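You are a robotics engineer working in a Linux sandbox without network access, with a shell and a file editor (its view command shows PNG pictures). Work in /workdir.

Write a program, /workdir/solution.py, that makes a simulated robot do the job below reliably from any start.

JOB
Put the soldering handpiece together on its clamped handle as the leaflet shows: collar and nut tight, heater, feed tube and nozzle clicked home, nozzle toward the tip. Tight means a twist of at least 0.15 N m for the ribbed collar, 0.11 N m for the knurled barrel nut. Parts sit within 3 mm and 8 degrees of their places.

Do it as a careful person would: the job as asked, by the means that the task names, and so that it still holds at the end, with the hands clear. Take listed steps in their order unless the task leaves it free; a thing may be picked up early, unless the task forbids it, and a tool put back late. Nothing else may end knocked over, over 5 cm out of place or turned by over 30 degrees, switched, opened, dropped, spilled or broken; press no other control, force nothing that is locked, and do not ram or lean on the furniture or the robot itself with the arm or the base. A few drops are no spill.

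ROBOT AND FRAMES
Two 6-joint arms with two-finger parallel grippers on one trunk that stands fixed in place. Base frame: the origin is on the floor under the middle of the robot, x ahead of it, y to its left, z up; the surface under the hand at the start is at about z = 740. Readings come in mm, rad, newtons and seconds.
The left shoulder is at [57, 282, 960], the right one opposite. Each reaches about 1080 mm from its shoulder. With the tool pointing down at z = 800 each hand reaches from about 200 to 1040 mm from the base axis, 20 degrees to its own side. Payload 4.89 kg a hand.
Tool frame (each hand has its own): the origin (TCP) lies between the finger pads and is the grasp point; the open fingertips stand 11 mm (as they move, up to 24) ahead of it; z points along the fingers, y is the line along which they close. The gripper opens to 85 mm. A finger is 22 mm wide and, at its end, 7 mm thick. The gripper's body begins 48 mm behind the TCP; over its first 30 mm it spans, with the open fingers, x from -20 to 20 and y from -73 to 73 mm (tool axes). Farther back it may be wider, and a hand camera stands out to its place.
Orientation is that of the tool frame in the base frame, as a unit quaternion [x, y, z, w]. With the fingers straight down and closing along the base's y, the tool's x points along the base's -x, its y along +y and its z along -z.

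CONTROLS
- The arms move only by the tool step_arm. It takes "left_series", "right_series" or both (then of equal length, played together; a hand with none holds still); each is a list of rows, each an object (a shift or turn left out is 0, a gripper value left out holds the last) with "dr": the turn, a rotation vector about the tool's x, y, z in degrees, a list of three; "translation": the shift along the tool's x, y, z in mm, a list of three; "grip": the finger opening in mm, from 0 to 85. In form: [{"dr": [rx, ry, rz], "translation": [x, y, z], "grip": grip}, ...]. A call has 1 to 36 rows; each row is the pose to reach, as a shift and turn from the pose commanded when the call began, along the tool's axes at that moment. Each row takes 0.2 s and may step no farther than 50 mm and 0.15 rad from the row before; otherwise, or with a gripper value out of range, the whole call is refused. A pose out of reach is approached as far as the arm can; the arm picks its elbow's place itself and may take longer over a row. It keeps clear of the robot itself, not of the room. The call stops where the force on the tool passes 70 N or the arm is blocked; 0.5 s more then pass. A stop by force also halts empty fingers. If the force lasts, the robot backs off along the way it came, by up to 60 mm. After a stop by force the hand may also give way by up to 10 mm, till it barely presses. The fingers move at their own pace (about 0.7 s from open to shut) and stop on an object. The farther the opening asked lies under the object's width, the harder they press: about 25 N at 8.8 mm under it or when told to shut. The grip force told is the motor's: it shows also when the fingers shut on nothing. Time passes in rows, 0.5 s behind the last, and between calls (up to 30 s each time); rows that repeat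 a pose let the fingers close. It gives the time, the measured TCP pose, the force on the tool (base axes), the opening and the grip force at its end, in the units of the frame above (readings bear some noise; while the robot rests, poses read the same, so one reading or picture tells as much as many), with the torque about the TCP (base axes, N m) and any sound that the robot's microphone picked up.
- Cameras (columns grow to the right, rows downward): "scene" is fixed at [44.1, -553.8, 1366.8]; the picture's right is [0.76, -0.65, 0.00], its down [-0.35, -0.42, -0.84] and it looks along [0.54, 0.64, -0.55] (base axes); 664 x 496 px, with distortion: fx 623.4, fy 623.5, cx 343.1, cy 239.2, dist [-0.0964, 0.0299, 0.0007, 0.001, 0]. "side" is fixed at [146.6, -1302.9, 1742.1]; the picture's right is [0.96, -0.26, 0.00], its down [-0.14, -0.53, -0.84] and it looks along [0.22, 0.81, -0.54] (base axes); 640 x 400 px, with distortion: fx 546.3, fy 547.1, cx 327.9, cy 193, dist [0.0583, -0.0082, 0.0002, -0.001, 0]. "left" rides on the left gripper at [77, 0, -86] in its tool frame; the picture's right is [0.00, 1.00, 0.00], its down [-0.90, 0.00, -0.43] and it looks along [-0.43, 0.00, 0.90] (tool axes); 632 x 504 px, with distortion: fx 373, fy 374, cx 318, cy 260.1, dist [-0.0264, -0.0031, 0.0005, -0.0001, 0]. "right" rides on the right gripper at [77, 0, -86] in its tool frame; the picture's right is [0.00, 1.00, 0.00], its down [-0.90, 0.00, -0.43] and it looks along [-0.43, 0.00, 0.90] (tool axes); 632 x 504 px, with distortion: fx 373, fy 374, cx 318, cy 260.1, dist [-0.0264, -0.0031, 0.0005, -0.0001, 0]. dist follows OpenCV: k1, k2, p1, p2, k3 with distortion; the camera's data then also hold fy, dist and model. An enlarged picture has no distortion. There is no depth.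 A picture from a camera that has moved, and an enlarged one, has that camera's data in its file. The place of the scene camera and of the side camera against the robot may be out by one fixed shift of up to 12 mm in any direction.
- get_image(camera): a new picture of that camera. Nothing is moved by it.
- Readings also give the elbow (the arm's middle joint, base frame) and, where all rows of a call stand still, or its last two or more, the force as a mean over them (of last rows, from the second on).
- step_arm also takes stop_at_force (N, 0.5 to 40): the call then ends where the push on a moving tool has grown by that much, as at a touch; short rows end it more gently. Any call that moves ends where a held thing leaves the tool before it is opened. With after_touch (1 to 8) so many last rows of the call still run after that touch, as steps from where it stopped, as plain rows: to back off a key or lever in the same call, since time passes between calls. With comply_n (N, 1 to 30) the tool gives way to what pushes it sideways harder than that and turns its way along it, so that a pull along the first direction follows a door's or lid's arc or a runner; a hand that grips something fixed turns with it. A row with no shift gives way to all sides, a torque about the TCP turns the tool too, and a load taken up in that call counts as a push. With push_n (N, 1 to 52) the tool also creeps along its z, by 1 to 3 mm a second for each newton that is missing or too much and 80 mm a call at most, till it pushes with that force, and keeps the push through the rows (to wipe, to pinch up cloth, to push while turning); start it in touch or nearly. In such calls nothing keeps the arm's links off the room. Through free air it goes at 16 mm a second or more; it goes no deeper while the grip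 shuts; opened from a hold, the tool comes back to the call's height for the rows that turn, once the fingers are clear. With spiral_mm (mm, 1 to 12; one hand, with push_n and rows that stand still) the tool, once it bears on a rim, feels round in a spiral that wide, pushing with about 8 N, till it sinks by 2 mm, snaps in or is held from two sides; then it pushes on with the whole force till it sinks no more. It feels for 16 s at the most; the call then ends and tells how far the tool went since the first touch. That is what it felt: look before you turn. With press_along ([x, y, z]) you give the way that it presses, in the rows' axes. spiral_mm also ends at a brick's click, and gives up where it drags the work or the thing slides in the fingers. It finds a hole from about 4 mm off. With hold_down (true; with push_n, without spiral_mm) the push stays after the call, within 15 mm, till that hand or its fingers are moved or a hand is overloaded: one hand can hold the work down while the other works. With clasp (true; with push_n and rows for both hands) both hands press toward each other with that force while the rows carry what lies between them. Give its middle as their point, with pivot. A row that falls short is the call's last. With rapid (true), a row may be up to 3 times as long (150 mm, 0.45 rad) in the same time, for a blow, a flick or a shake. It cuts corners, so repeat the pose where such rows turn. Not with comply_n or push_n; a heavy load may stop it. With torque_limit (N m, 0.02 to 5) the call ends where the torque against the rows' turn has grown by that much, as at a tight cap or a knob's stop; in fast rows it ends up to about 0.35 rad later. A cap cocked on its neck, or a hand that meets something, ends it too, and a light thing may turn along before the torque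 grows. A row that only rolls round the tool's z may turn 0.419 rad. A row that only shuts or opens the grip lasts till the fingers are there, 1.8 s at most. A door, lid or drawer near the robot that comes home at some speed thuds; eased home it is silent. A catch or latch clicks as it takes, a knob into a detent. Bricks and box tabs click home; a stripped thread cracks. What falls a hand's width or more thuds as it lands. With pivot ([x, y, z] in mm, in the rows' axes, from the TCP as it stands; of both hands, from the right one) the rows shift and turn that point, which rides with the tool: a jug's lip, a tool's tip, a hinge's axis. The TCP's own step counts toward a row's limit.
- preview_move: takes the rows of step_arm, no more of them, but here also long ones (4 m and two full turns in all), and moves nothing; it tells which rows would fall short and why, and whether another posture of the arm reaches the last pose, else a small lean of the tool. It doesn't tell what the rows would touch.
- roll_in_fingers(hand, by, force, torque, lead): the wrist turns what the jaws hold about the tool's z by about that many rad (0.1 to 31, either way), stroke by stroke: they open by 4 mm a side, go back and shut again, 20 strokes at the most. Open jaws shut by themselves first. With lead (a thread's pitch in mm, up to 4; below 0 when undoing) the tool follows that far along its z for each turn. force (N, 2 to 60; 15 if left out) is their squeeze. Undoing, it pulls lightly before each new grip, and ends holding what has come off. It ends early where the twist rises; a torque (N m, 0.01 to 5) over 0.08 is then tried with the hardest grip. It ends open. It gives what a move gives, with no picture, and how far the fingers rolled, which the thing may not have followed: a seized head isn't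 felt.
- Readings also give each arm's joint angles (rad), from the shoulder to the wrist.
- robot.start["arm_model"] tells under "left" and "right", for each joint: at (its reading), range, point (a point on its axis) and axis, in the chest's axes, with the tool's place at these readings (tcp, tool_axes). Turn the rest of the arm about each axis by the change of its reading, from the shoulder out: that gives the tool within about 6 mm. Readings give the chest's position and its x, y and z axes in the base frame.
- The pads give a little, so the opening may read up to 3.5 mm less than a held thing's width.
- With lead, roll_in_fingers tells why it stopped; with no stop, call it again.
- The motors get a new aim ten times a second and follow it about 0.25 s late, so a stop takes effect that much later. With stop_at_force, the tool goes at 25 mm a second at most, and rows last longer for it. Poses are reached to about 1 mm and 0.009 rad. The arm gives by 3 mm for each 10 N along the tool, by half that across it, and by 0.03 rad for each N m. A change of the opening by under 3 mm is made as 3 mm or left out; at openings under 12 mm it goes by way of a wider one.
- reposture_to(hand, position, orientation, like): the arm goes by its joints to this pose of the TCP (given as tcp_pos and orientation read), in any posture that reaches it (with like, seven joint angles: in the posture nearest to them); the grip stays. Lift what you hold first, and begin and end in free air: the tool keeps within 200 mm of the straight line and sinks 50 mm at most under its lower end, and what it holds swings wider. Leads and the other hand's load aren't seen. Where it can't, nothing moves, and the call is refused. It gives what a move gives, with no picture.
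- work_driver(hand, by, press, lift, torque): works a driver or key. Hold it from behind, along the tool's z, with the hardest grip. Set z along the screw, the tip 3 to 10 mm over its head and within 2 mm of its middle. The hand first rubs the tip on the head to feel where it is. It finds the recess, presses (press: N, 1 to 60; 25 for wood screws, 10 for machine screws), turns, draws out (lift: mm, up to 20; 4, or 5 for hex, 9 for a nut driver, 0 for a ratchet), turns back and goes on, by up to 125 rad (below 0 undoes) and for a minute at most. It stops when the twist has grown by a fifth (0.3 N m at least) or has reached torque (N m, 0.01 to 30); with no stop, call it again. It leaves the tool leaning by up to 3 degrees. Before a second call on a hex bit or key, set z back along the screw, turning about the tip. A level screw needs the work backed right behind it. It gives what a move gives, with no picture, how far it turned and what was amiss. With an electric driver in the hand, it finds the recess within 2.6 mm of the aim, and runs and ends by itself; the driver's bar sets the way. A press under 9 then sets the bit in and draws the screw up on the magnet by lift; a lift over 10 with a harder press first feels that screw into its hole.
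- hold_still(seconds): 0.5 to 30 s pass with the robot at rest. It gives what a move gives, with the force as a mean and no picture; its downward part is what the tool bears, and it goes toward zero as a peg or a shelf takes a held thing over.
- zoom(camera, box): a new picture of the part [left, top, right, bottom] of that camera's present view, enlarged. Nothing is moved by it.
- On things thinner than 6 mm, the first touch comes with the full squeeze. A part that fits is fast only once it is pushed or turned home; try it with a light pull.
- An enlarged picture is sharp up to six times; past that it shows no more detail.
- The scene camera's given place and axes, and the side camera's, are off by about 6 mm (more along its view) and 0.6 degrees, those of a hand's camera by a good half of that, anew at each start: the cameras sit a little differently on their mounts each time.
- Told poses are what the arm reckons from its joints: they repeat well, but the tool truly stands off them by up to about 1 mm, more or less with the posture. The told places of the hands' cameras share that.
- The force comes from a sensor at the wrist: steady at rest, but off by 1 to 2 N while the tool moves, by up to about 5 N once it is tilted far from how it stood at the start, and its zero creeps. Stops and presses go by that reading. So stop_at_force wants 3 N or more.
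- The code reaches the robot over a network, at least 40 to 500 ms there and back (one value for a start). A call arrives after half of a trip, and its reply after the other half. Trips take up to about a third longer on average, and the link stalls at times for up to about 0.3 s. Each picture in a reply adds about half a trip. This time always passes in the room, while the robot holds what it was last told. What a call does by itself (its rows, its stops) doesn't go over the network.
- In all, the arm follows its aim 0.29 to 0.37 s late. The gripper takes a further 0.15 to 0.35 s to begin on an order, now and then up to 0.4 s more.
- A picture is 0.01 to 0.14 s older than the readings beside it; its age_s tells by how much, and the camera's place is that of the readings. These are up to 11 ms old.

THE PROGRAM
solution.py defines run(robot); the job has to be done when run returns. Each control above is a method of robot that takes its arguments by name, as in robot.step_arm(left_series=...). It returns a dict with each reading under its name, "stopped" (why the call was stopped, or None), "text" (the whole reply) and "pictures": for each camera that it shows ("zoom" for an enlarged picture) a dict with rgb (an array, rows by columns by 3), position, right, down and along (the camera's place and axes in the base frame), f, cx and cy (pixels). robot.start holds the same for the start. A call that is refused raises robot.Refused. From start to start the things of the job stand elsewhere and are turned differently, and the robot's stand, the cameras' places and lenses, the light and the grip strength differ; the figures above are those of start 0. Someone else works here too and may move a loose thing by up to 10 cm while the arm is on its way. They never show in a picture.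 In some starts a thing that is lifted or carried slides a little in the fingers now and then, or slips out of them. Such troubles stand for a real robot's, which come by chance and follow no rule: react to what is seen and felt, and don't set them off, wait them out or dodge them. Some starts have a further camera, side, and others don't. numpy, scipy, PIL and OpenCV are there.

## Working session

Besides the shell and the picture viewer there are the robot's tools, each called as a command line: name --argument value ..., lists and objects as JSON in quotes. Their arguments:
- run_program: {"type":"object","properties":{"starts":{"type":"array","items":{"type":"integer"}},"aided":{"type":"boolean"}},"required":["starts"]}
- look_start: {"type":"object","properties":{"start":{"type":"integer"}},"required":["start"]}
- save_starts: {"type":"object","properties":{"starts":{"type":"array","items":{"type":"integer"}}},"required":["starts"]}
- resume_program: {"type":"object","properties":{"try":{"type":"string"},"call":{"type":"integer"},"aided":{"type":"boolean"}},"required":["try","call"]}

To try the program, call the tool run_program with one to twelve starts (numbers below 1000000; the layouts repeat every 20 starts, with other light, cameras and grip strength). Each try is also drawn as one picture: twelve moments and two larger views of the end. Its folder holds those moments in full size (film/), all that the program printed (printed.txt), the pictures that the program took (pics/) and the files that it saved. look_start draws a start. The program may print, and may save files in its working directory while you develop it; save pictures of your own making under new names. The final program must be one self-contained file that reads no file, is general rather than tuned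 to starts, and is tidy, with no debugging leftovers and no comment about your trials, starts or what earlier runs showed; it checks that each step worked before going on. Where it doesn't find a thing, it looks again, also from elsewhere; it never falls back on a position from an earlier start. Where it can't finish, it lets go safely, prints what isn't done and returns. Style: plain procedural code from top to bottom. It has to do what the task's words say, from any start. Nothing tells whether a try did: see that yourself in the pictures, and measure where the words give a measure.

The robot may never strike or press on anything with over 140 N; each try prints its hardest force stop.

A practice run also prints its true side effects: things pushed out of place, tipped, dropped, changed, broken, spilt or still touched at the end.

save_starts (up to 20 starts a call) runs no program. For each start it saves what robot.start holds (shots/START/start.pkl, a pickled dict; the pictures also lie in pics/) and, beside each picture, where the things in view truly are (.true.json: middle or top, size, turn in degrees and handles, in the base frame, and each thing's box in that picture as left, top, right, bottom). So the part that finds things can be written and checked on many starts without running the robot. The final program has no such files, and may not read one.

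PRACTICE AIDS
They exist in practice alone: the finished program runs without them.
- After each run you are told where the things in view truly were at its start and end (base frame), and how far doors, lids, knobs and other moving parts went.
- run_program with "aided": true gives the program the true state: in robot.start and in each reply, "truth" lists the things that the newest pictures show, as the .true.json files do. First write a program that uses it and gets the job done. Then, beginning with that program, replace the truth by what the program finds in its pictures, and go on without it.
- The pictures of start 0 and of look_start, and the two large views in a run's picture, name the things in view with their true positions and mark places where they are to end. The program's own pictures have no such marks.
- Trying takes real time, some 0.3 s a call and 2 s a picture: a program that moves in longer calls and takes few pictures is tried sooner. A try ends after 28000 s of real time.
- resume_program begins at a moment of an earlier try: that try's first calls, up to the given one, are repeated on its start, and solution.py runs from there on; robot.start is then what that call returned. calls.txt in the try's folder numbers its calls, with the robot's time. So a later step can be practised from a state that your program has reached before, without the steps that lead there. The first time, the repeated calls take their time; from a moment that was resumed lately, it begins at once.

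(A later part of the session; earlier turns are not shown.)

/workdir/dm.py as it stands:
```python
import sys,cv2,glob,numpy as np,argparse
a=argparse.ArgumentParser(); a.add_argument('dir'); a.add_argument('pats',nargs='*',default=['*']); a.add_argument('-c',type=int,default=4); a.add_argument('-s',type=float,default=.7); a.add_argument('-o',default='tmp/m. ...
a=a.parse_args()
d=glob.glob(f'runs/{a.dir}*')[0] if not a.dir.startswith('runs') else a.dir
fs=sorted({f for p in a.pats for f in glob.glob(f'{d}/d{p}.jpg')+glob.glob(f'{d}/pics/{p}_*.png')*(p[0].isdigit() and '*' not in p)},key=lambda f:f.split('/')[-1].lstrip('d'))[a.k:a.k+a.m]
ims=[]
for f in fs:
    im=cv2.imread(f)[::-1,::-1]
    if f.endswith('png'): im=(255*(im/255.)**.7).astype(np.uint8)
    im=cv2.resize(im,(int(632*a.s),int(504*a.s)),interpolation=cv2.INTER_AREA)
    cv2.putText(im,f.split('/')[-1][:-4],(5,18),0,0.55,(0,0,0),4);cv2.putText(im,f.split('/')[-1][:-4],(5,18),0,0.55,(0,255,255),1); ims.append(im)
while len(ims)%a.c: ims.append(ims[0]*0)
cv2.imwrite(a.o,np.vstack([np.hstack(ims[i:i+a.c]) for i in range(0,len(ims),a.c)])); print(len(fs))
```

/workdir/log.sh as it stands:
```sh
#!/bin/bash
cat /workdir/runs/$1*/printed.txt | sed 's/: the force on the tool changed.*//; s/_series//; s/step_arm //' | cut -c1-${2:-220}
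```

resume_program --try "013_start13" --call 133 --aided true

```text
start 13: the program ran to its end; ended at 728 s after 145 calls; force stops 0; side effects: none; picture: runs/014_start13/film.png
truly, at the start (base frame, mm): feed bracket middle [689.0, 36.0, 744.0], turned 124.0 degrees; brass spacer middle [411.0, -28.0, 747.0], turned 52.0 degrees; soldering tip middle [550.0, 240.0, 776.0], turned 90.0 degrees; steel barrel middle [513.0, -67.0, 765.0], turned -5.0 degrees; ceramic heater middle [610.0, 240.0, 787.0], turned -90.0 degrees; ribbed collar middle [684.0, -20.0, 753.0], turned 78.0 degrees; knurled barrel nut middle [550.0, -155.0, 747.0], turned 63.0 degrees; feed tube middle [625.0, -100.0, 780.0], turned -90.0 degrees; bent nozzle middle [616.0, -160.0, 772.0], turned 0.0 degrees; orange-banded potentiometer middle [529.0, -313.0, 761.0], turned -90.0 degrees; leaflet middle [832.0, 88.0, 873.0], turned -90.0 degrees; blue-banded potentiometer middle [529.0, -359.0, 761.0], turned -90.0 degrees; orange-sleeved lead middle [637.0, -313.0, 760.0]; blue-sleeved lead middle [637.0, -359.0, 760.0]; purple-banded potentiometer middle [529.0, -405.0, 761.0], turned -90.0 degrees; tub of rivets middle [871.0, 409.0, 769.0], turned -77.0 degrees
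truly, at the end (base frame, mm): feed bracket middle [560.0, 19.0, 856.0], turned -89.0 degrees; brass spacer middle [560.0, 30.0, 899.0], turned 23.0 degrees; soldering tip middle [560.0, 30.0, 935.0], turned -72.0 degrees; steel barrel middle [560.0, 30.0, 917.0], turned -33.0 degrees; ceramic heater middle [560.0, 30.0, 895.0], turned -120.0 degrees; ribbed collar middle [560.0, 30.0, 876.0], turned 33.0 degrees; knurled barrel nut middle [560.0, 30.0, 892.0], turned 98.0 degrees; feed tube middle [561.0, 2.0, 884.0], turned -44.0 degrees; bent nozzle middle [561.0, 11.0, 932.0], turned -90.0 degrees; orange-banded potentiometer middle [529.0, -313.0, 761.0], turned -90.0 degrees; blue-banded potentiometer middle [529.0, -359.0, 761.0], turned -90.0 degrees; purple-banded potentiometer middle [529.0, -405.0, 761.0], turned -90.0 degrees; red-banded potentiometer middle [529.0, -451.0, 761.0], turned -90.0 degrees; green-banded potentiometer middle [529.0, -497.0, 761.0], turned -90.0 degrees; orange-sleeved lead middle [637.0, -313.0, 760.0]; blue-sleeved lead middle [637.0, -359.0, 760.0]
7  1.26  0.24  0.43  0.    1.17  0.91  0.64  0.11  0.27  0.72 -1.49  2.34 -0.99]
align tube off [-1.02 -1.23  5.49] askew [0.21 0.21 0.  ]
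gauge tube [0.84 0.69 0.56 0.62] [ 0.03 -0.01  0.02  0.05 -0.1  -0.    1.02  0.81  0.45  0.08  0.23  0.77 -1.12  1.91 -1.12]
align tube off [0.13 0.44 0.57] askew [0.25 0.12 0.  ]
gauge tube [0.82 0.71 0.58 0.64] [ 0.18 -0.07 -0.26 -0.2   0.09  0.    0.87  1.03  0.48  0.13  0.33  0.77 -1.67  2.4  -0.89]
align tube off [ 0.55  0.01 -0.05] askew [-0.58 -0.01  0.  ]
gauge tube [0.82 0.69 0.62 0.61] [-0.25 -0.    0.3   0.03 -0.08  0.    1.03  0.86  0.56 -0.    0.23  0.72 -0.96  1.55 -1.39]
align tube off [ 0.28 -0.26 -0.28] askew [-0.42 -0.05  0.  ]
== snap aligned_tube call 244 t 667.7 cpu 23
   #245 t=672 step_arm {'right_series': 12, 'stop_at_force': 4} [557.9, -2.0, 917.8] F [-0.3, 0.1, 0.7] w 10.5 | stopped in row 12 (right hand): the force on the tool changed by as much as was asked; the commanded pose now lies on the row's line, as far along as the tool got
depth tube True 2.348516501352151
   #246 t=678 step_arm {'right_series': 24, 'stop_at_force': 25} [558.1, -1.2, 913.4] F [-2.4, -1.9, 17.2] w 10.1 | heard: snap
depth -2.0352236032966857
examine tube 0.5685849333778058 [-0.43  0.05 -0.67] [ 0.48  0.    2.55  0.08 -0.07 -0.  ]
over seat tube 0.5132543857465635
== snap placed_tube call 249 t 680.9 cpu 24
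nozzle right 1.1004336533218086 slant 0.0 0.0 [ 0.   0.  25.9] 24 21 1.2598948979999989
confirm nozzle 0.8260229219028534 [ 0.72 -0.27  0.11]
   #254 t=696 step_arm {'right_series': 12, 'stop_at_force': 6} [626.4, -160.0, 773.8] F [0.2, -0.6, -0.2] w 23.9 | 
gauge nozzle [0.81 0.7  0.   0.71] [ 0.13  0.5   0.57  0.4  -0.16  0.3   1.14 -0.05  0.48  0.22  0.02 -0.   -1.87  1.37 -0.5 ]
align nozzle off [-0.08  0.34  4.99] askew [ 0.41 -0.22  0.48]
== snap aligned_nozzle call 260 t 707.5 cpu 27
   #261 t=711 step_arm {'right_series': 12, 'stop_at_force': 4} [560.5, 1.1, 942.2] F [0.2, -1.4, -0.1] w 10.5 | stopped in row 11 (right hand): the force on the tool changed by as much as was asked; the commanded pose now lies on the row's line, as far along as the tool got
depth nozzle True 8.971602106373666
   #262 t=717 step_arm {'right_series': 24, 'stop_at_force': 25} [560.4, 1.1, 933.9] F [0.2, -0.8, 6.0] w 10.5 | heard: snap
depth 0.6724548288835877
examine nozzle 0.5217657881100328 [ 0.01  0.63 -0.89] [ 0.19 -0.04 -0.61  0.17 -0.27  1.58]
over seat nozzle 0.0662827660100902
== snap placed_nozzle call 265 t 719.8 cpu 27
```

```bash
cd /workdir && ./log.sh 014 200 | head -90; python dm.py 014 '*pick' '*exam' '*gauge' -c 8 -s 0.38 -m 64
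```

```text
spacer left 0.2926340534602437 slant 0.0 0.0 [ 0.    0.   27.15] 23 17 0.5489775000000001
confirm spacer 0.8871839250824686 [ 0.82  1.26 -0.  ]
   #128 t=362 {'left': 5, 'stop_at_force': 6} [411.6, -26.4, 766.6] F [-0.1, 0.0, 0.3] w 23.5 | 
gauge spacer [0.91 0.82 0.   0.84] [ 0.25  0.59  0.54  0.22 -0.38 -0.   -0.39  0.65  0.88  0.04 -0.15  0.    0.97 -1.52 -0.86]
align spacer off [0.62 0.72 4.98] askew [ 0.36 -0.49  0.  ]
gauge spacer [0.9  0.85 0.   0.83] [-0.04 -0.    0.06 -0.    0.01 -0.    0.01  0.58  0.82  0.08 -0.14  0.    0.75 -1.36 -0.91]
align spacer off [-0.75  0.   -0.21] askew [-0.07 -0.24  0.  ]
gauge spacer [0.92 0.85 0.   0.86] [-0.24  0.02  0.34  0.07 -0.08 -0.    0.12  0.35  0.38  0.07 -0.11  0.    0.77 -1.06 -0.5 ]
align spacer off [-0.6   0.51  0.37] askew [0.23 0.13 0.  ]
gauge spacer [0.92 0.87 0.   0.85] [-0.03 -0.    0.05 -0.   -0.07 -0.    0.02  0.38  0.24  0.07 -0.12  0.    0.82 -1.11 -0.34]
align spacer off [-0.25 -0.16  0.46] askew [0.22 0.05 0.  ]
== snap aligned_spacer call 143 t 377.1 cpu 4
   #144 t=381 {'left': 12, 'stop_at_force': 4} [560.2, 29.0, 952.1] F [-0.5, 0.5, 0.1] w 8.8 | 
   #145 t=385 {'left': 20, 'stop_at_force': 4} [560.0, 29.3, 917.7] F [0.3, 0.2, 0.8] w 8.8 | stopped in row 20 (left hand)
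depth spacer True 1.0826389543619825
examine spacer 0.8176740443281871 [ 0.66 -0.93 -0.54] [-0.01  0.05 -0.23  0.18 -0.18 -0.  ]
over seat spacer 0.8516561794301651
== snap placed_spacer call 148 t 388.0 cpu 5
tip left 0.1536781135690948 slant 0.0 0.0 [ 0.   0.  38.9] 23 17 0.8146623279999998
confirm tip 0.7683674688016634 [ 0.36  0.64 -0.  ]
   #154 t=401 {'left': 11, 'stop_at_force': 6} [550.4, 240.7, 787.1] F [0.0, 0.4, 0.1] w 22.9 | 
gauge tip [0.84 0.85 0.95 0.8 ] [ 0.    0.49  0.6  -0.11  0.41 -0.   -0.05  0.43  0.43  0.01 -0.07  0.    0.93 -1.23 -0.27]
align tip off [0.19 0.52 5.33] askew [0.01 0.57 0.  ]
gauge tip [0.81 0.86 0.83 0.77] [-0.04 -0.01  0.06 -0.02 -0.   -0.   -0.15  0.39  0.39 -0.05 -0.04  0.    0.98 -1.19 -0.27]
align tip off [-0.12 -0.21  0.16] askew [-0.  -0.2 -0. ]
== snap aligned_tip call 163 t 413.3 cpu 7
   #164 t=417 {'left': 12, 'stop_at_force': 4} [559.9, 29.7, 964.9] F [0.1, 0.0, 0.3] w 8.8 | 
   #165 t=420 {'left': 13, 'stop_at_force': 4} [560.0, 29.6, 945.8] F [-0.3, 0.3, 1.1] w 8.8 | stopped in row 12 (left hand)
depth tip True 1.3577633001548293
examine tip 0.6869532509726155 [ 0.76 -1.   -0.57] [-0.13  0.1  -0.11 -0.25 -0.02 -0.  ]
over seat tip 1.2513580452305177
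== snap placed_tip call 168 t 422.6 cpu 7
barrel left 0.12581704985941622 slant 0.0 0.0 [ 0.    0.   51.38] 27 24 0.5769642640000008
confirm barrel 0.8765726608029684 [0.21 0.78 0.  ]
   #173 t=433 {'left': 7, 'stop_at_force': 6} [513.4, -66.2, 791.2] F [0.4, 0.0, -0.1] w 27.3 | 
gauge barrel [0.87 0.84 0.77 0.75] [-0.65  0.66  1.38  0.5  -0.65 -0.   -0.87  0.99  0.55  0.03  0.   -0.    1.05 -1.94 -0.34]
align barrel off [-0.22  0.96  5.77] askew [ 0.58 -0.38  0.  ]
gauge barrel [0.88 0.85 0.78 0.73] [ 0.22  0.01 -0.35  0.04 -0.16 -0.   -0.52  0.93  0.31  0.04  0.01 -0.    0.85 -1.81 -0.22]
align barrel off [ 0.6  -0.09 -0.14] askew [ 0.19 -0.32 -0.  ]
gauge barrel [0.85 0.85 0.8  0.73] [-0.05  0.01 -0.02  0.05  0.09 -0.   -0.52  0.77  0.13  0.04 -0.   -0.    0.81 -1.68 -0.05]
align barrel off [-0.22 -0.12 -0.16] askew [ 0.23 -0.24 -0.  ]
== snap aligned_barrel call 185 t 446.9 cpu 10
   #186 t=451 {'left': 12, 'stop_at_force': 4} [560.6, 29.3, 1005.9] F [0.0, 0.3, 0.2] w 12.8 | 
   #187 t=458 {'left': 35, 'stop_at_force': 4} [560.9, 28.9, 942.5] F [-0.3, 0.4, 0.8] w 12.8 | stopped in row 35 (left hand)
depth barrel True 1.3135057651930993
examine barrel 0.7103422857010981 [ 0.92 -0.84 -0.4 ] [ 0.26 -0.17 -0.75  0.61 -0.4   0.  ]
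over seat barrel 0.5616018016266935
== snap placed_barrel call 190 t 460.9 cpu 11
nut right 0.8020610653035971 slant 9.999999999999972 9.999999999999972 [ 1.51  0.   29.09] 37 31 3.756026328999999
confirm nut 0.8091055286287847 [ 1.27  0.11 -0.  ]
   #195 t=476 {'right': 5, 'stop_at_force': 6} [548.9, -155.2, 769.1] F [-0.1, -0.4, -0.7] w 36.3 | 
gauge nut [0.7  0.7  0.78 0.74] [-0.68 -0.55  0.93 -0.99 -0.35 -0.    0.43 -0.83  0.07  0.09 -0.09  0.   -1.65  1.47 -0.53]
align nut off [-0.55 -0.97  5.31] askew [-0.93 -0.56 -0.  ]
gauge nut [0.74 0.65 0.8  0.75] [ 0.04 -0.   -0.04 -0.03 -0.01  0.    0.14 -0.78  0.05  0.18 -0.07 -0.   -1.49  1.4  -0.51]
align nut off [-0.21 -0.11  0.36] askew [-0.13  0.33 -0.  ]
   #206 t=491 {'right': 6, 'stop_at_force': 4} [558.9, 29.4, 974.3] F [-0.4, -0.2, -0.9] w 22.9 | 
gauge nut [0.75 0.92 0.77 0.7 ] [ 0.05  0.   -0.03  0.02 -0.01 -0.    0.31 -1.37 -0.89  0.07 -0.12 -0.   -2.14  1.75 -0.32]
align nut off [0.16 0.05 1.33] askew [-0.13  0.33 -0.  ]
== snap aligned_nut call 209 t 493.1 cpu 16
   #210 t=497 {'right': 12, 'stop_at_force': 4} [559.1, 29.1, 962.5] F [0.3, -0.1, -0.7] w 22.9 | 
   #211 t=502 {'right': 28, 'stop_at_force': 4} [559.0, 29.4, 917.3] F [0.3, 0.3, -0.8] w 22.9 | stopped in row 25 (right hand)
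depth nut True 6.426206992909897
examine nut 0.7322999884687095 [-0.77  0.65 -0.91] [-0.24  0.17 -0.15 -0.02 -0.13 -0.  ]
over seat nut 6.2721949589720225
== snap placed_nut call 214 t 505.4 cpu 17
   #216 t=511 {'right': 10, 'stop_at_force': 5} [560.3, 29.4, 917.4] F [-0.2, 0.2, 0.1] w 35.9 | 
== snap toscrew call 216 t 510.8 cpu 17
   #217 t=563 roll_in_fingers {'hand': 'right', 'by': 12.56, 'torque': 0.165, 'lead': 0.1} [560.2, 30.6, 915.2] F [0.3, 0.1, -0.6] w 34.9 | fingers rolled: 12.566 strokes: 6
   #219 t=622 roll_in_fingers {'hand': 'right', 'by': 12.56, 'torque': 0.165, 'lead': 0.1} [559.8, 30.3, 916.8] F [-0.4, 0.2, -0.6] w 34.4 | fingers rolled: 12.217 strokes: 7 stopped: the twist at the
   #221 t=635 roll_in_fingers {'hand': 'right', 'by': 12.56, 'torque': 0.165, 'lead': 0.1} [560.2, 30.4, 918.0] F [-0.2, 0.0, -0.7] w 34.9 | fingers rolled: 0.017 strokes: 2 stopped: the twist at the 
['stopped', 'text', 'time_s', 'chest position', 'chest axes', 'fingers rolled', 'strokes', 'truth', 'pictures'] the twist at the wrist rose to the torque asked for
examine nut 0.7371189638939333 [-0.66  0.63 -0.93] [-0.34  0.07 -3.97  0.1  -0.12 -0.  ]
over seat 2.303851648127761
== snap screwed call 224 t 637.5 cpu 17
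tube right 0.6425028657338661 slant 9.999999999999972 9.999999999999972 [ 5.42  0.   64.66] 24 15 1.9553629709999996
confirm tube 0.7612638837612976 [ 1.   -0.53  0.  ]
   #229 t=650 {'right': 8, 'stop_at_force': 6} [620.5, -102.3, 812.8] F [0.2, 0.4, -0.4] w 23.5 | 
gauge tube [0.85 0.71 0.53 0.65] [-1.3  -0.17  1.26  0.24  0.43  0.    1.17  0.91  0.64  0.11  0.27  0.72 -1.49  2.34 -0.99]
align tube off [-1.02 -1.23  5.49] askew [0.21 0.21 0.  ]
gauge tube [0.84 0.69 0.56 0.62] [ 0.03 -0.01  0.02  0.05 -0.1  -0.    1.02  0.81  0.45  0.08  0.23  0.77 -1.12  1.91 -1.12]
align tube off [0.13 0.44 0.57] askew [0.25 0.12 0.  ]
gauge tube [0.82 0.71 0.58 0.64] [ 0.18 -0.07 -0.26 -0.2   0.09  0.    0.87  1.03  0.48  0.13  0.33  0.77 -1.67  2.4  -0.89]
align tube off [ 0.55  0.01 -0.05] askew [-0.58 -0.01  0.  ]
gauge tube [0.82 0.69 0.62 0.61] [-0.25 -0.    0.3   0.03 -0.08  0.    1.03  0.86  0.56 -0.    0.23  0.72 -0.96  1.55 -1.39]
align tube off [ 0.28 -0.26 -0.28] askew [-0.42 -0.05  0.  ]
== snap aligned_tube call 244 t 667.7 cpu 23
   #245 t=672 {'right': 12, 'stop_at_force': 4} [557.9, -2.0, 917.8] F [-0.3, 0.1, 0.7] w 10.5 | stopped in row 12 (right hand)
depth tube True 2.348516501352151
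   #246 t=678 {'right': 24, 'stop_at_force': 25} [558.1, -1.2, 913.4] F [-2.4, -1.9, 17.2] w 10.1 | heard: snap
depth -2.0352236032966857
47
```

View /workdir/tmp/m.png

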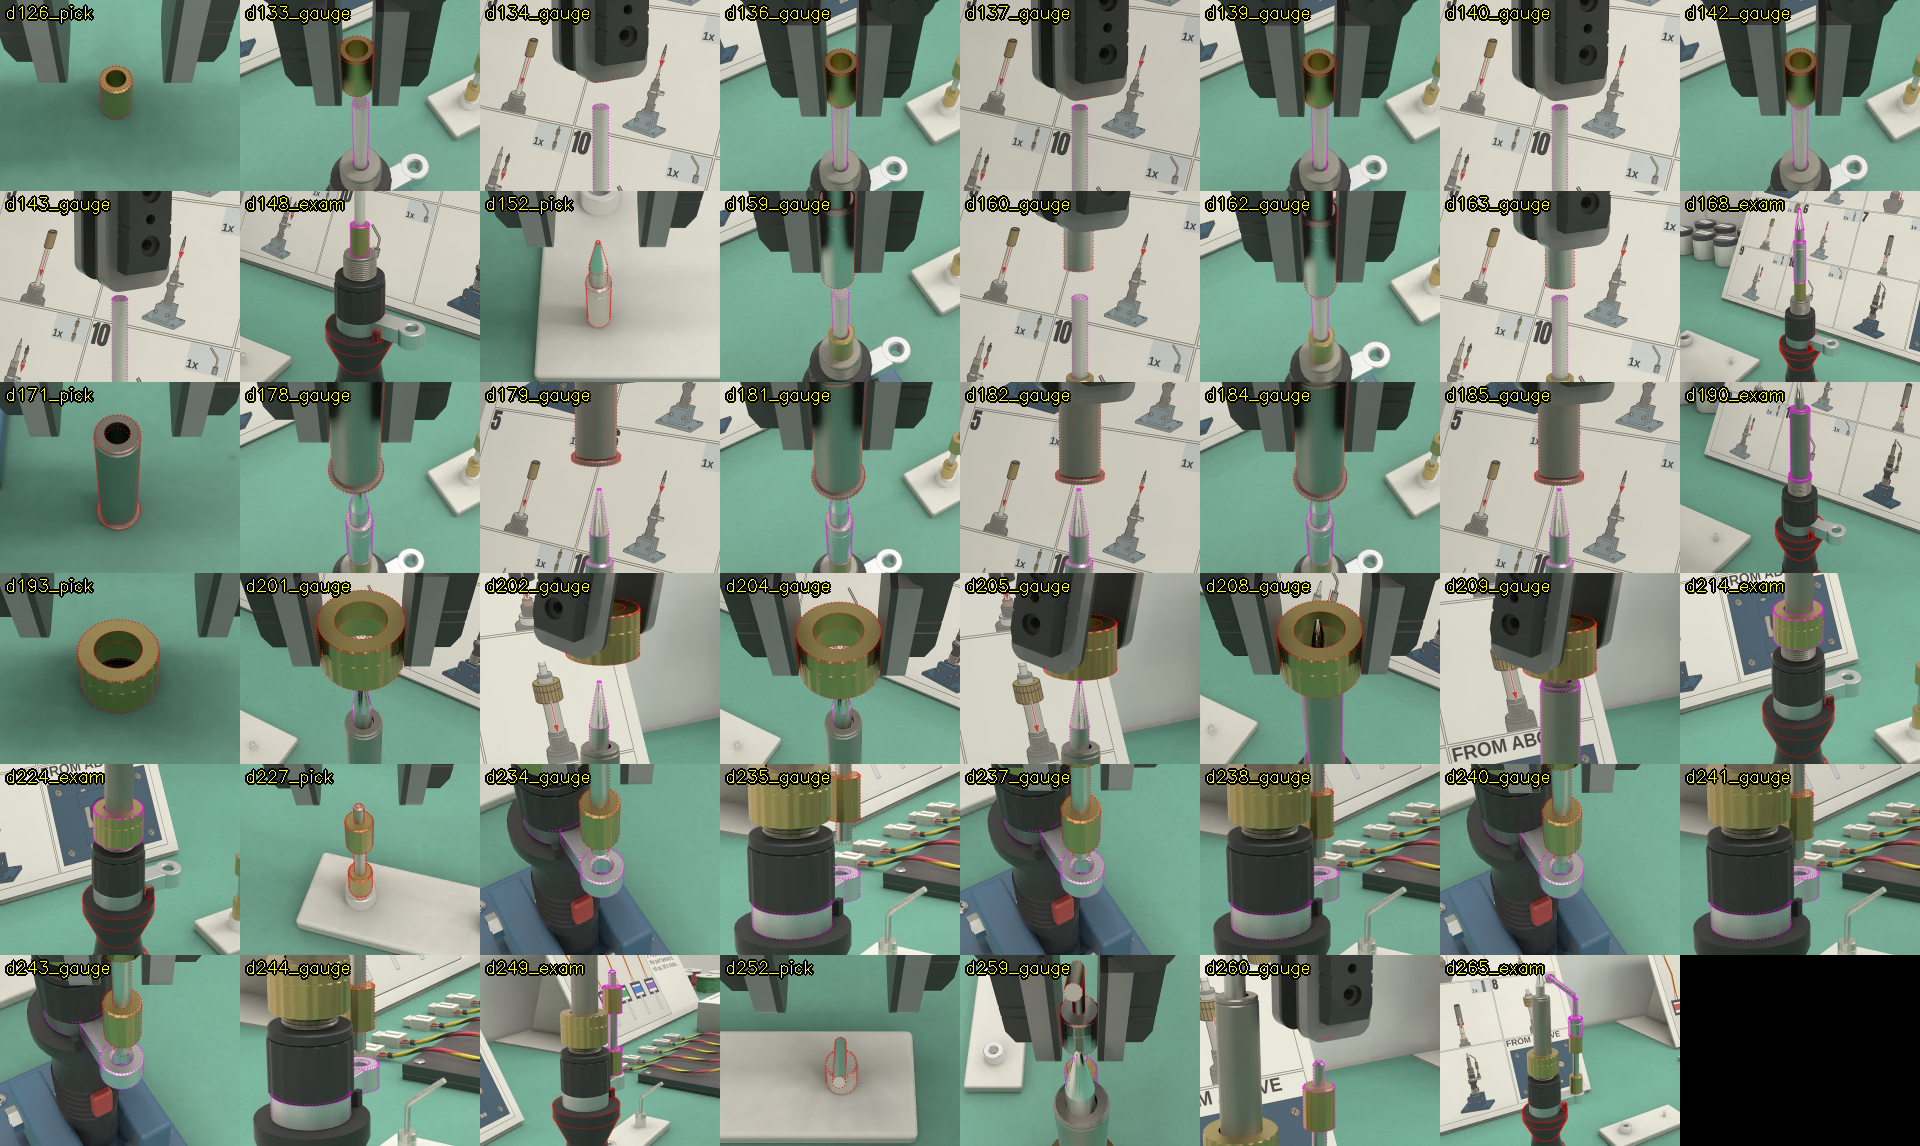

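```bash
cd /workdir && ls && ls src tmp runs && wc -l src/*
```

```text
build.py
dev.py
dev_shape.py
dm.py
lib0.py
log.sh
mkres.py
mos.py
pics
runs
shots
solution.py
src
start0
tmp
runs:
002_start13
003_start13
004_start13
005_start13
006_start13
007_start13
008_start13
009_start13
010_start13
011_start13
012_start13
013_start13
014_start13

src:
00_head.py
05_debug.py
10_geometry.py
20_parts.py
30_vision.py
40_motion.py
50_planning.py
60_finding.py
70_handling.py

tmp:
_res.py
c1.py
c2.py
c3.py
cal4.npy
cal6.pkl
geo1.py
geo2.py
geo3.py
geo4.py
leaf0.png
leaf1.png
leaf2.png
m.png
m1.png
m2.png
m3.png
m4.png
p1.py
scenes0.png
scenes1.png
sum.py
x1.py
x2.py
x3.py
    9 src/00_head.py
   26 src/05_debug.py
  147 src/10_geometry.py
   87 src/20_parts.py
  159 src/30_vision.py
  164 src/40_motion.py
  182 src/50_planning.py
   56 src/60_finding.py
  120 src/70_handling.py
  950 total
```

```bash
cd /workdir && cat src/00_head.py src/05_debug.py src/10_geometry.py src/20_parts.py
```

```text
"""Assembles the soldering handpiece on its clamped handle."""
import functools
import itertools
import math

import cv2
import numpy as np
from scipy.optimize import least_squares
from scipy.spatial.transform import Rotation
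import pickle, time  #D
np.set_printoptions(precision=2, suppress=True, linewidth=170)  #D
DBG = {'n': 0, 'calls': 0}  #D
def trace(control, arguments, reply):  #D
    DBG['calls'] += 1  #D
    if control in ('zoom', 'get_image'): return  #D
    extra = [l for l in reply['text'].split('\n') if not l.startswith(('left_', 'right_', 'chest', 'time_s')) and 'joints allow' not in l]  #D
    a = {k: (len(v) if k.endswith('series') else v) for k, v in arguments.items()}  #D
    h = arguments.get('hand') or ('left' if 'left_series' in arguments else 'right')  #D
    if extra or len(a) > 1: print('   #%d t=%.0f' % (DBG['calls'], reply.get('time_s', 0)), control, a, reply.get(h + '_tcp_pos'), 'F', reply.get(h + '_contact_force'), 'w', reply.get(h + '_gripper_width'), '|', ' '.join(extra)[:500])  #D
def keep(view):  #D
    view['n'] = DBG['calls']  #D
    pickle.dump({k: v for k, v in view.items() if k in ('eye', 'tool', 'told', 'f', 'centre', 'hand')}, open('v%03d.pkl' % view['n'], 'wb'))  #D
def show(tag, view, items=()):  #D
    im = (255 * (view['rgb'][..., ::-1] / 255.) ** .7).astype(np.uint8).copy()  #D
    for k, (body, T, hid) in enumerate(items):  #D
        uv, _ = edge_pixels(view, outline(body, T, hid, 1.0), T)  #D
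        for u in uv[in_picture(view, uv)]: cv2.circle(im, tuple(np.round(u * 16).astype(int)), 13, [(0, 0, 255), (255, 0, 255), (0, 255, 255), (255, 255, 0)][k % 4], -1, cv2.LINE_AA, 4)  #D
    cv2.imwrite('d%03d_%s.jpg' % (view['n'], tag), im)  #D
def show_sights(tag, sights, x):  #D
    for n in {s[0]['n'] for s in sights}:  #D
        mine = [s for s in sights if s[0]['n'] == n]  #D
        show(tag, mine[0][0], [(b, p(x), h) for _, b, p, h in mine])  #D
def snap(tag):  #D
    pickle.dump({k: v for k, v in job.items() if k not in ('robot', 'read', 'views')} | {'read': {k: v for k, v in job['read'].items() if k != 'pictures'}}, open('s%03d_%s.pkl' % (DBG['calls'], tag), 'wb'))  #D
    print('== snap', tag, 'call', DBG['calls'], 't', job['read']['time_s'], 'cpu %.0f' % time.process_time())  #D


# ---------------------------------------------------------------- frames

def frame(p=(0, 0, 0), R=None):
    T = np.eye(4)
    T[:3, 3] = p
    if R is not None:
        T[:3, :3] = R
    return T


def shift(x=0.0, y=0.0, z=0.0):
    return frame((x, y, z))


def turn(axis, degrees):
    return frame(R=Rotation.from_euler(axis, degrees, degrees=True).as_matrix())


def nudge(x):
    """A small motion: a shift in mm and a rotation vector in degrees."""
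    return frame(x[:3], Rotation.from_rotvec(np.radians(x[3:6])).as_matrix())


def inv(T):
    return frame(-T[:3, :3].T @ T[:3, 3], T[:3, :3].T)


def apply(T, points):
    return np.asarray(points, float) @ T[:3, :3].T + T[:3, 3]


def rotvec(T):
    return np.degrees(Rotation.from_matrix(T[:3, :3]).as_rotvec())


def heading(v):
    return math.degrees(math.atan2(v[1], v[0]))


def wrap(degrees):
    return (degrees + 180.0) % 360.0 - 180.0


def lean(T):
    """Angle between a frame's z axis and the vertical."""
    return math.degrees(math.acos(np.clip(T[2, 2], -1, 1)))


# ---------------------------------------------------------------- solids

def block(xs, ys, zs, at=None, drawn=True):
    return {'span': np.sort(np.array([xs, ys, zs], float)).T, 'drawn': drawn,
            'at': np.eye(4) if at is None else at}


def lathe(profile, at=None, drawn=True):
    """A turned solid from its closed (radius, height) profile."""
    profile = np.array(profile, float)
    radius, top, low = *profile.max(0), profile[:, 1].min()
    grid = np.zeros((int((top - low + 2) * 10), int((radius + 1) * 10)), np.uint8)
    cv2.fillPoly(grid, [np.round((profile - (0, low - 1)) * 10).astype(np.int32)], 1)
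    grid = cv2.erode(grid, np.ones((3, 3), np.uint8), borderType=cv2.BORDER_REPLICATE)
    return dict(block((-radius, radius), (-radius, radius), (low, top), at, drawn), profile=profile, grid=grid > 0)


def surface(body, gap):
    """Points all over a body's faces."""
    pieces = []
    for solid in body:
        if 'profile' in solid:
            ring = np.vstack([np.linspace(a, b, int(np.linalg.norm(b - a) / gap) + 2)
                              for a, b in zip(solid['profile'], np.roll(solid['profile'], -1, axis=0))])
            a = np.linspace(0, 2 * np.pi, int(2 * np.pi * ring[:, 0].max() / gap) + 4, endpoint=False)
            points = np.stack(np.broadcast_arrays(ring[:, :1] * np.cos(a), ring[:, :1] * np.sin(a), ring[:, 1:]), -1)
        else:
            ticks = [np.linspace(lo, hi, int((hi - lo) / gap) + 2) for lo, hi in solid['span'].T]
            points = np.vstack([np.stack(np.meshgrid(*ticks[:k], solid['span'][:, k], *ticks[k + 1:]), -1).reshape(-1, 3)
                                for k in range(3)])
        pieces.append(apply(solid['at'], points.reshape(-1, 3)))
    return np.vstack(pieces)


def hides(solid, points, eye):
    """Which of the points the solid covers as seen from eye."""
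    M = inv(solid['at'])
    p = apply(M, points)
    way = apply(M, eye) - p
    way = way / np.linalg.norm(way, axis=1, keepdims=True) + 1e-9
    a, b = (solid['span'][0] + 0.1 - p) / way, (solid['span'][1] - 0.1 - p) / way
    near, far = np.maximum(np.minimum(a, b).max(1), 0.3), np.maximum(a, b).min(1)
    hit = near < far
    if 'grid' in solid and hit.any():
        t = near[hit, None] + (far - near)[hit, None] * np.linspace(0, 1, 48) ** 1.5
        q = p[hit, None] + t[..., None] * way[hit, None]
        r = np.minimum(np.round(np.hypot(q[..., 0], q[..., 1]) * 10), solid['grid'].shape[1] - 1).astype(int)
        z = np.round((q[..., 2] - solid['span'][0, 2] + 1) * 10).astype(int)
        hit[hit] = solid['grid'][z, r].any(1)
    return hit


def segment(a, b, gap):
    a, b = np.array(a, float), np.array(b, float)
    length = np.linalg.norm(b - a)
    n = max(1, int(length / gap))
    t = (np.arange(n)[:, None] + 0.5) / n
    return np.hstack([a + t * (b - a), np.tile((b - a) / length, (n, 1))])


def solid_edges(solid, eye, gap):
    """Points with tangents along a solid's creases and its contour as seen from eye."""
    pieces = []
    if 'profile' not in solid:
        lo, hi = solid['span']
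        for k in range(3):
            for u, v in itertools.product((lo, hi), repeat=2):
                a = np.zeros(3)
                a[k], a[k - 1], a[k - 2] = lo[k], u[k - 1], v[k - 2]
                b = a.copy()
                b[k] = hi[k]
                pieces.append(segment(a, b, gap))
    else:
        e = apply(inv(solid['at']), eye)
        far, bearing = max(math.hypot(e[0], e[1]), 1e-6), math.atan2(e[1], e[0])
        profile = solid['profile']
        for (r0, z0), (r1, z1) in zip(profile, np.roll(profile, -1, axis=0)):
            if r0 > 0.4:
                a = np.linspace(0, 2 * np.pi, max(12, int(2 * np.pi * r0 / gap)), endpoint=False)
                pieces.append(np.stack([r0 * np.cos(a), r0 * np.sin(a), z0 + 0 * a,
                                        -np.sin(a), np.cos(a), 0 * a], 1))
            if z1 - z0 > 0.9 and r0 + r1 > 0:
                c = (r0 + (r1 - r0) / (z1 - z0) * (e[2] - z0)) / far
                for a in ((bearing - math.acos(c), bearing + math.acos(c)) if abs(c) < 1 else ()):
                    pieces.append(segment((r0 * math.cos(a), r0 * math.sin(a), z0),
                                          (r1 * math.cos(a), r1 * math.sin(a), z1), gap))
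    e = np.vstack(pieces)
    return np.hstack([apply(solid['at'], e[:, :3]), e[:, 3:] @ solid['at'][:3, :3].T])


def outline(body, T, hiders=(), gap=0.8):
    """The visible edges of a body; T and the hiders' frames lead into the camera's frame."""
    e = np.vstack([solid_edges(s, inv(T)[:3, 3], gap) for s in body if s['drawn']])
    for other, U in [(body, T)] + list(hiders):
        for solid in other:
            e = e[~hides(solid, apply(inv(U) @ T, e[:, :3]), inv(U)[:3, 3])]
    return e


# ---------------------------------------------------------------- the kit
# Parts have their origin at the middle of their lower end, z up as they sit on the handle.
# The handle's origin is on the table, with the lugs toward -y.

SHOULDER, NECK_TOP, EYE, PLATE = 112.0, 130.0, 28.0, 8.0

HANDLE = ([lathe([(0, 91), (10, 91), (17, 106), (17, SHOULDER), (7.6, SHOULDER), (7.6, NECK_TOP), (6, NECK_TOP),
                  (5.2, 129), (5.2, 116), (0, 116)]),
           lathe([(0, PLATE), (12, PLATE), (12, 91), (0, 91)], drawn=False)]
          + [block((5 * s, 8 * s), (-14.8, -11.8), (SHOULDER, 117)) for s in (-1, 1)])
CLAMP = ([block((-39, 39), (-54, 54), (0, PLATE))]
         + [block((11 * s, 25.5 * s), (-25.5, 25.5), (PLATE, 47), drawn=False) for s in (-1, 1)]
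         + [block((-31, 28), (-22, 22), (20, 36), drawn=False)]
         + [lathe([(0, PLATE), (3, PLATE), (3, 9.5), (0, 10)], shift(x, y)) for x in (-30, 30) for y in (-45, 45)])

BODIES = {
    'heater': [lathe([(0, 0), (4.5, 0), (5, 0.5), (5, 19.5), (4.5, 20), (2.5, 20), (2.5, 77.5), (2, 78), (0, 78)])],
    'bracket': [lathe([(8.3, 0), (11.5, 0), (11.5, 7.4), (11.1, 7.8), (8.3, 7.8)]),
                lathe([(2.7, 0), (6.5, 0), (6.5, 7.4), (6.1, 7.8), (3.5, 7.8), (2.7, 7)], shift(EYE)),
                block((10.4, 23), (-4.6, 4.6), (0, 7.8))],
    'collar': [lathe([(8.3, 1), (9.3, 0), (11.8, 0), (12.3, 0.5), (12.3, 17.8), (11.8, 18), (11.6, 20), (10.9, 20.6),
                      (7.8, 20.6), (7.8, 31.2), (3, 31.2), (3, 22), (5.5, 22), (5.5, 12), (8.3, 12)])],
    'spacer': [lathe([(2.8, 0), (4.5, 0), (4.5, 14.5), (4.07, 15), (2.8, 15)])],
    'tip': [lathe([(2.7, 0), (4.5, 0), (4.5, 31.4), (3.1, 32), (3.1, 41.6), (0.6, 56.5), (0, 56.5), (0, 31), (2.7, 31)])],
    'barrel': [lathe([(4.8, 0), (7.6, 0), (7.6, 1.25), (6.35, 1.25), (6.35, 49), (5.76, 49.5), (3.5, 49.5),
                      (3.5, 46.5), (4.8, 46.5)])],
    'nut': [lathe([(8.3, 0), (11.4, 0), (11.4, 14.4), (11.06, 14.8), (6.7, 14.8), (6.7, 9.6), (8.3, 9.6)])],
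    'tube': [lathe([(0, 0), (2.4, 0), (2.4, 8), (5.1, 8), (5.1, 21.3), (4.6, 21.8), (2.4, 21.8), (2.4, 41.7), (5.1, 41.7),
                    (5.1, 55.1), (4.6, 55.6), (1.8, 55.6), (1.8, 62.6), (1, 63.6), (0, 63.6)])],
    'nozzle': [lathe([(2, 0), (5.1, 0), (5.1, 13.1), (4.6, 13.6), (1.58, 13.6), (1.58, 28), (0, 28), (0, 8), (2, 8)]),
               lathe([(0, 2), (1.58, 2), (1.58, 27), (0, 27)], shift(z=29.5) @ turn('y', 50.8))],
}

# seat: the part's place on the handle; hold: the stretch that the fingers may take, and its width;
# mouths: what it passes on its way down, where, and how closely in line; rests: its tilts when it lies loose.
OVER_HEATER = ('heater', (0, 0, 78), 0.4)
PARTS = {
    'heater': dict(seat=shift(z=116), hold=(22, 46, 5), mouths=[('handle', (0, 0, NECK_TOP), 0.4)], clicks=True,
                   rests=(0, 90)),
    'bracket': dict(seat=shift(z=SHOULDER) @ turn('z', -90), hold=(0, 7.6, 23), keyed=True, rests=(0,),
                    mouths=[('heater', (0, 0, 78), 1.5), ('handle', (0, 0, NECK_TOP), 0.4)]),
    'collar': dict(seat=shift(z=120), hold=(0.5, 17.5, 24.8), mouths=[OVER_HEATER], twist=0.15, thread=4.7,
                   rests=(110, 0, 90)),
    'spacer': dict(seat=shift(z=151), hold=(3, 14.5, 9), mouths=[OVER_HEATER], rests=(0, 90)),
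    'tip': dict(seat=shift(z=166), hold=(16, 31, 9), mouths=[OVER_HEATER], rests=(0, 90)),
    'barrel': dict(seat=shift(z=151), hold=(22, 44, 12.7), mouths=[('tip', (0, 0, 56.5), 0.4)], rests=(0, 89, 180)),
    'nut': dict(seat=shift(z=142.6), hold=(3, 14.4, 23), twist=0.11, thread=4.5, rests=(0, 90, 180),
                mouths=[('tip', (0, 0, 56.5), 1.5), ('barrel', (0, 0, 49.5), 0.4)]),
    'tube': dict(seat=shift(0, -EYE, SHOULDER), hold=(42, 55, 10.2), mouths=[('bracket', (EYE, 0, 7.8), 0.4)],
                 clicks=True, rests=(0, 90)),
    'nozzle': dict(seat=shift(0, -EYE, 168) @ turn('z', 90), hold=(2, 13, 10.2), mouths=[('tube', (0, 0, 63.6), 0.4)],
                   clicks=True, keyed=True, rests=(0, 90)),
}
BODIES['handle'] = HANDLE


# ---------------------------------------------------------------- the gripper

DOWN = turn('y', 180)
PALM = -48.0


def fingertip(opening):
    """How far the fingertips stand ahead of the TCP."""
    return math.sqrt(57.1 ** 2 - (opening / 2 - 4.9) ** 2) - 33.2


@functools.cache
def gripper(opening):
    y, tip = opening / 2, fingertip(opening)
    body = []
    for s in (-1, 1):
        body += [block((-11, 11), (s * y, s * (y + 7.5)), (tip - 37.5, tip)),
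                 block((-8, 8), (s * (y + 7), s * (y + 15)), (tip - 40, tip - 3)),
                 block((-20, 20), (s * (y + 1), s * (y + 32)), (-62, tip - 38))]
    return body + [block((-21, 21), (-max(66, y + 32), max(66, y + 32)), (-95, PALM)),
                   block((-40, 40), (-42, 42), (-150, -78)),
                   block((40, 100), (-20, 20), (-130, -72)),
                   block((-60, -40), (-28, 28), (-118, -82))]


@functools.cache
def gripper_skin(opening):
    body = gripper(opening)
    return np.vstack([surface(body[0:2] + body[3:5], 2.5), surface(body[2:3] + body[5:], 5)])
```

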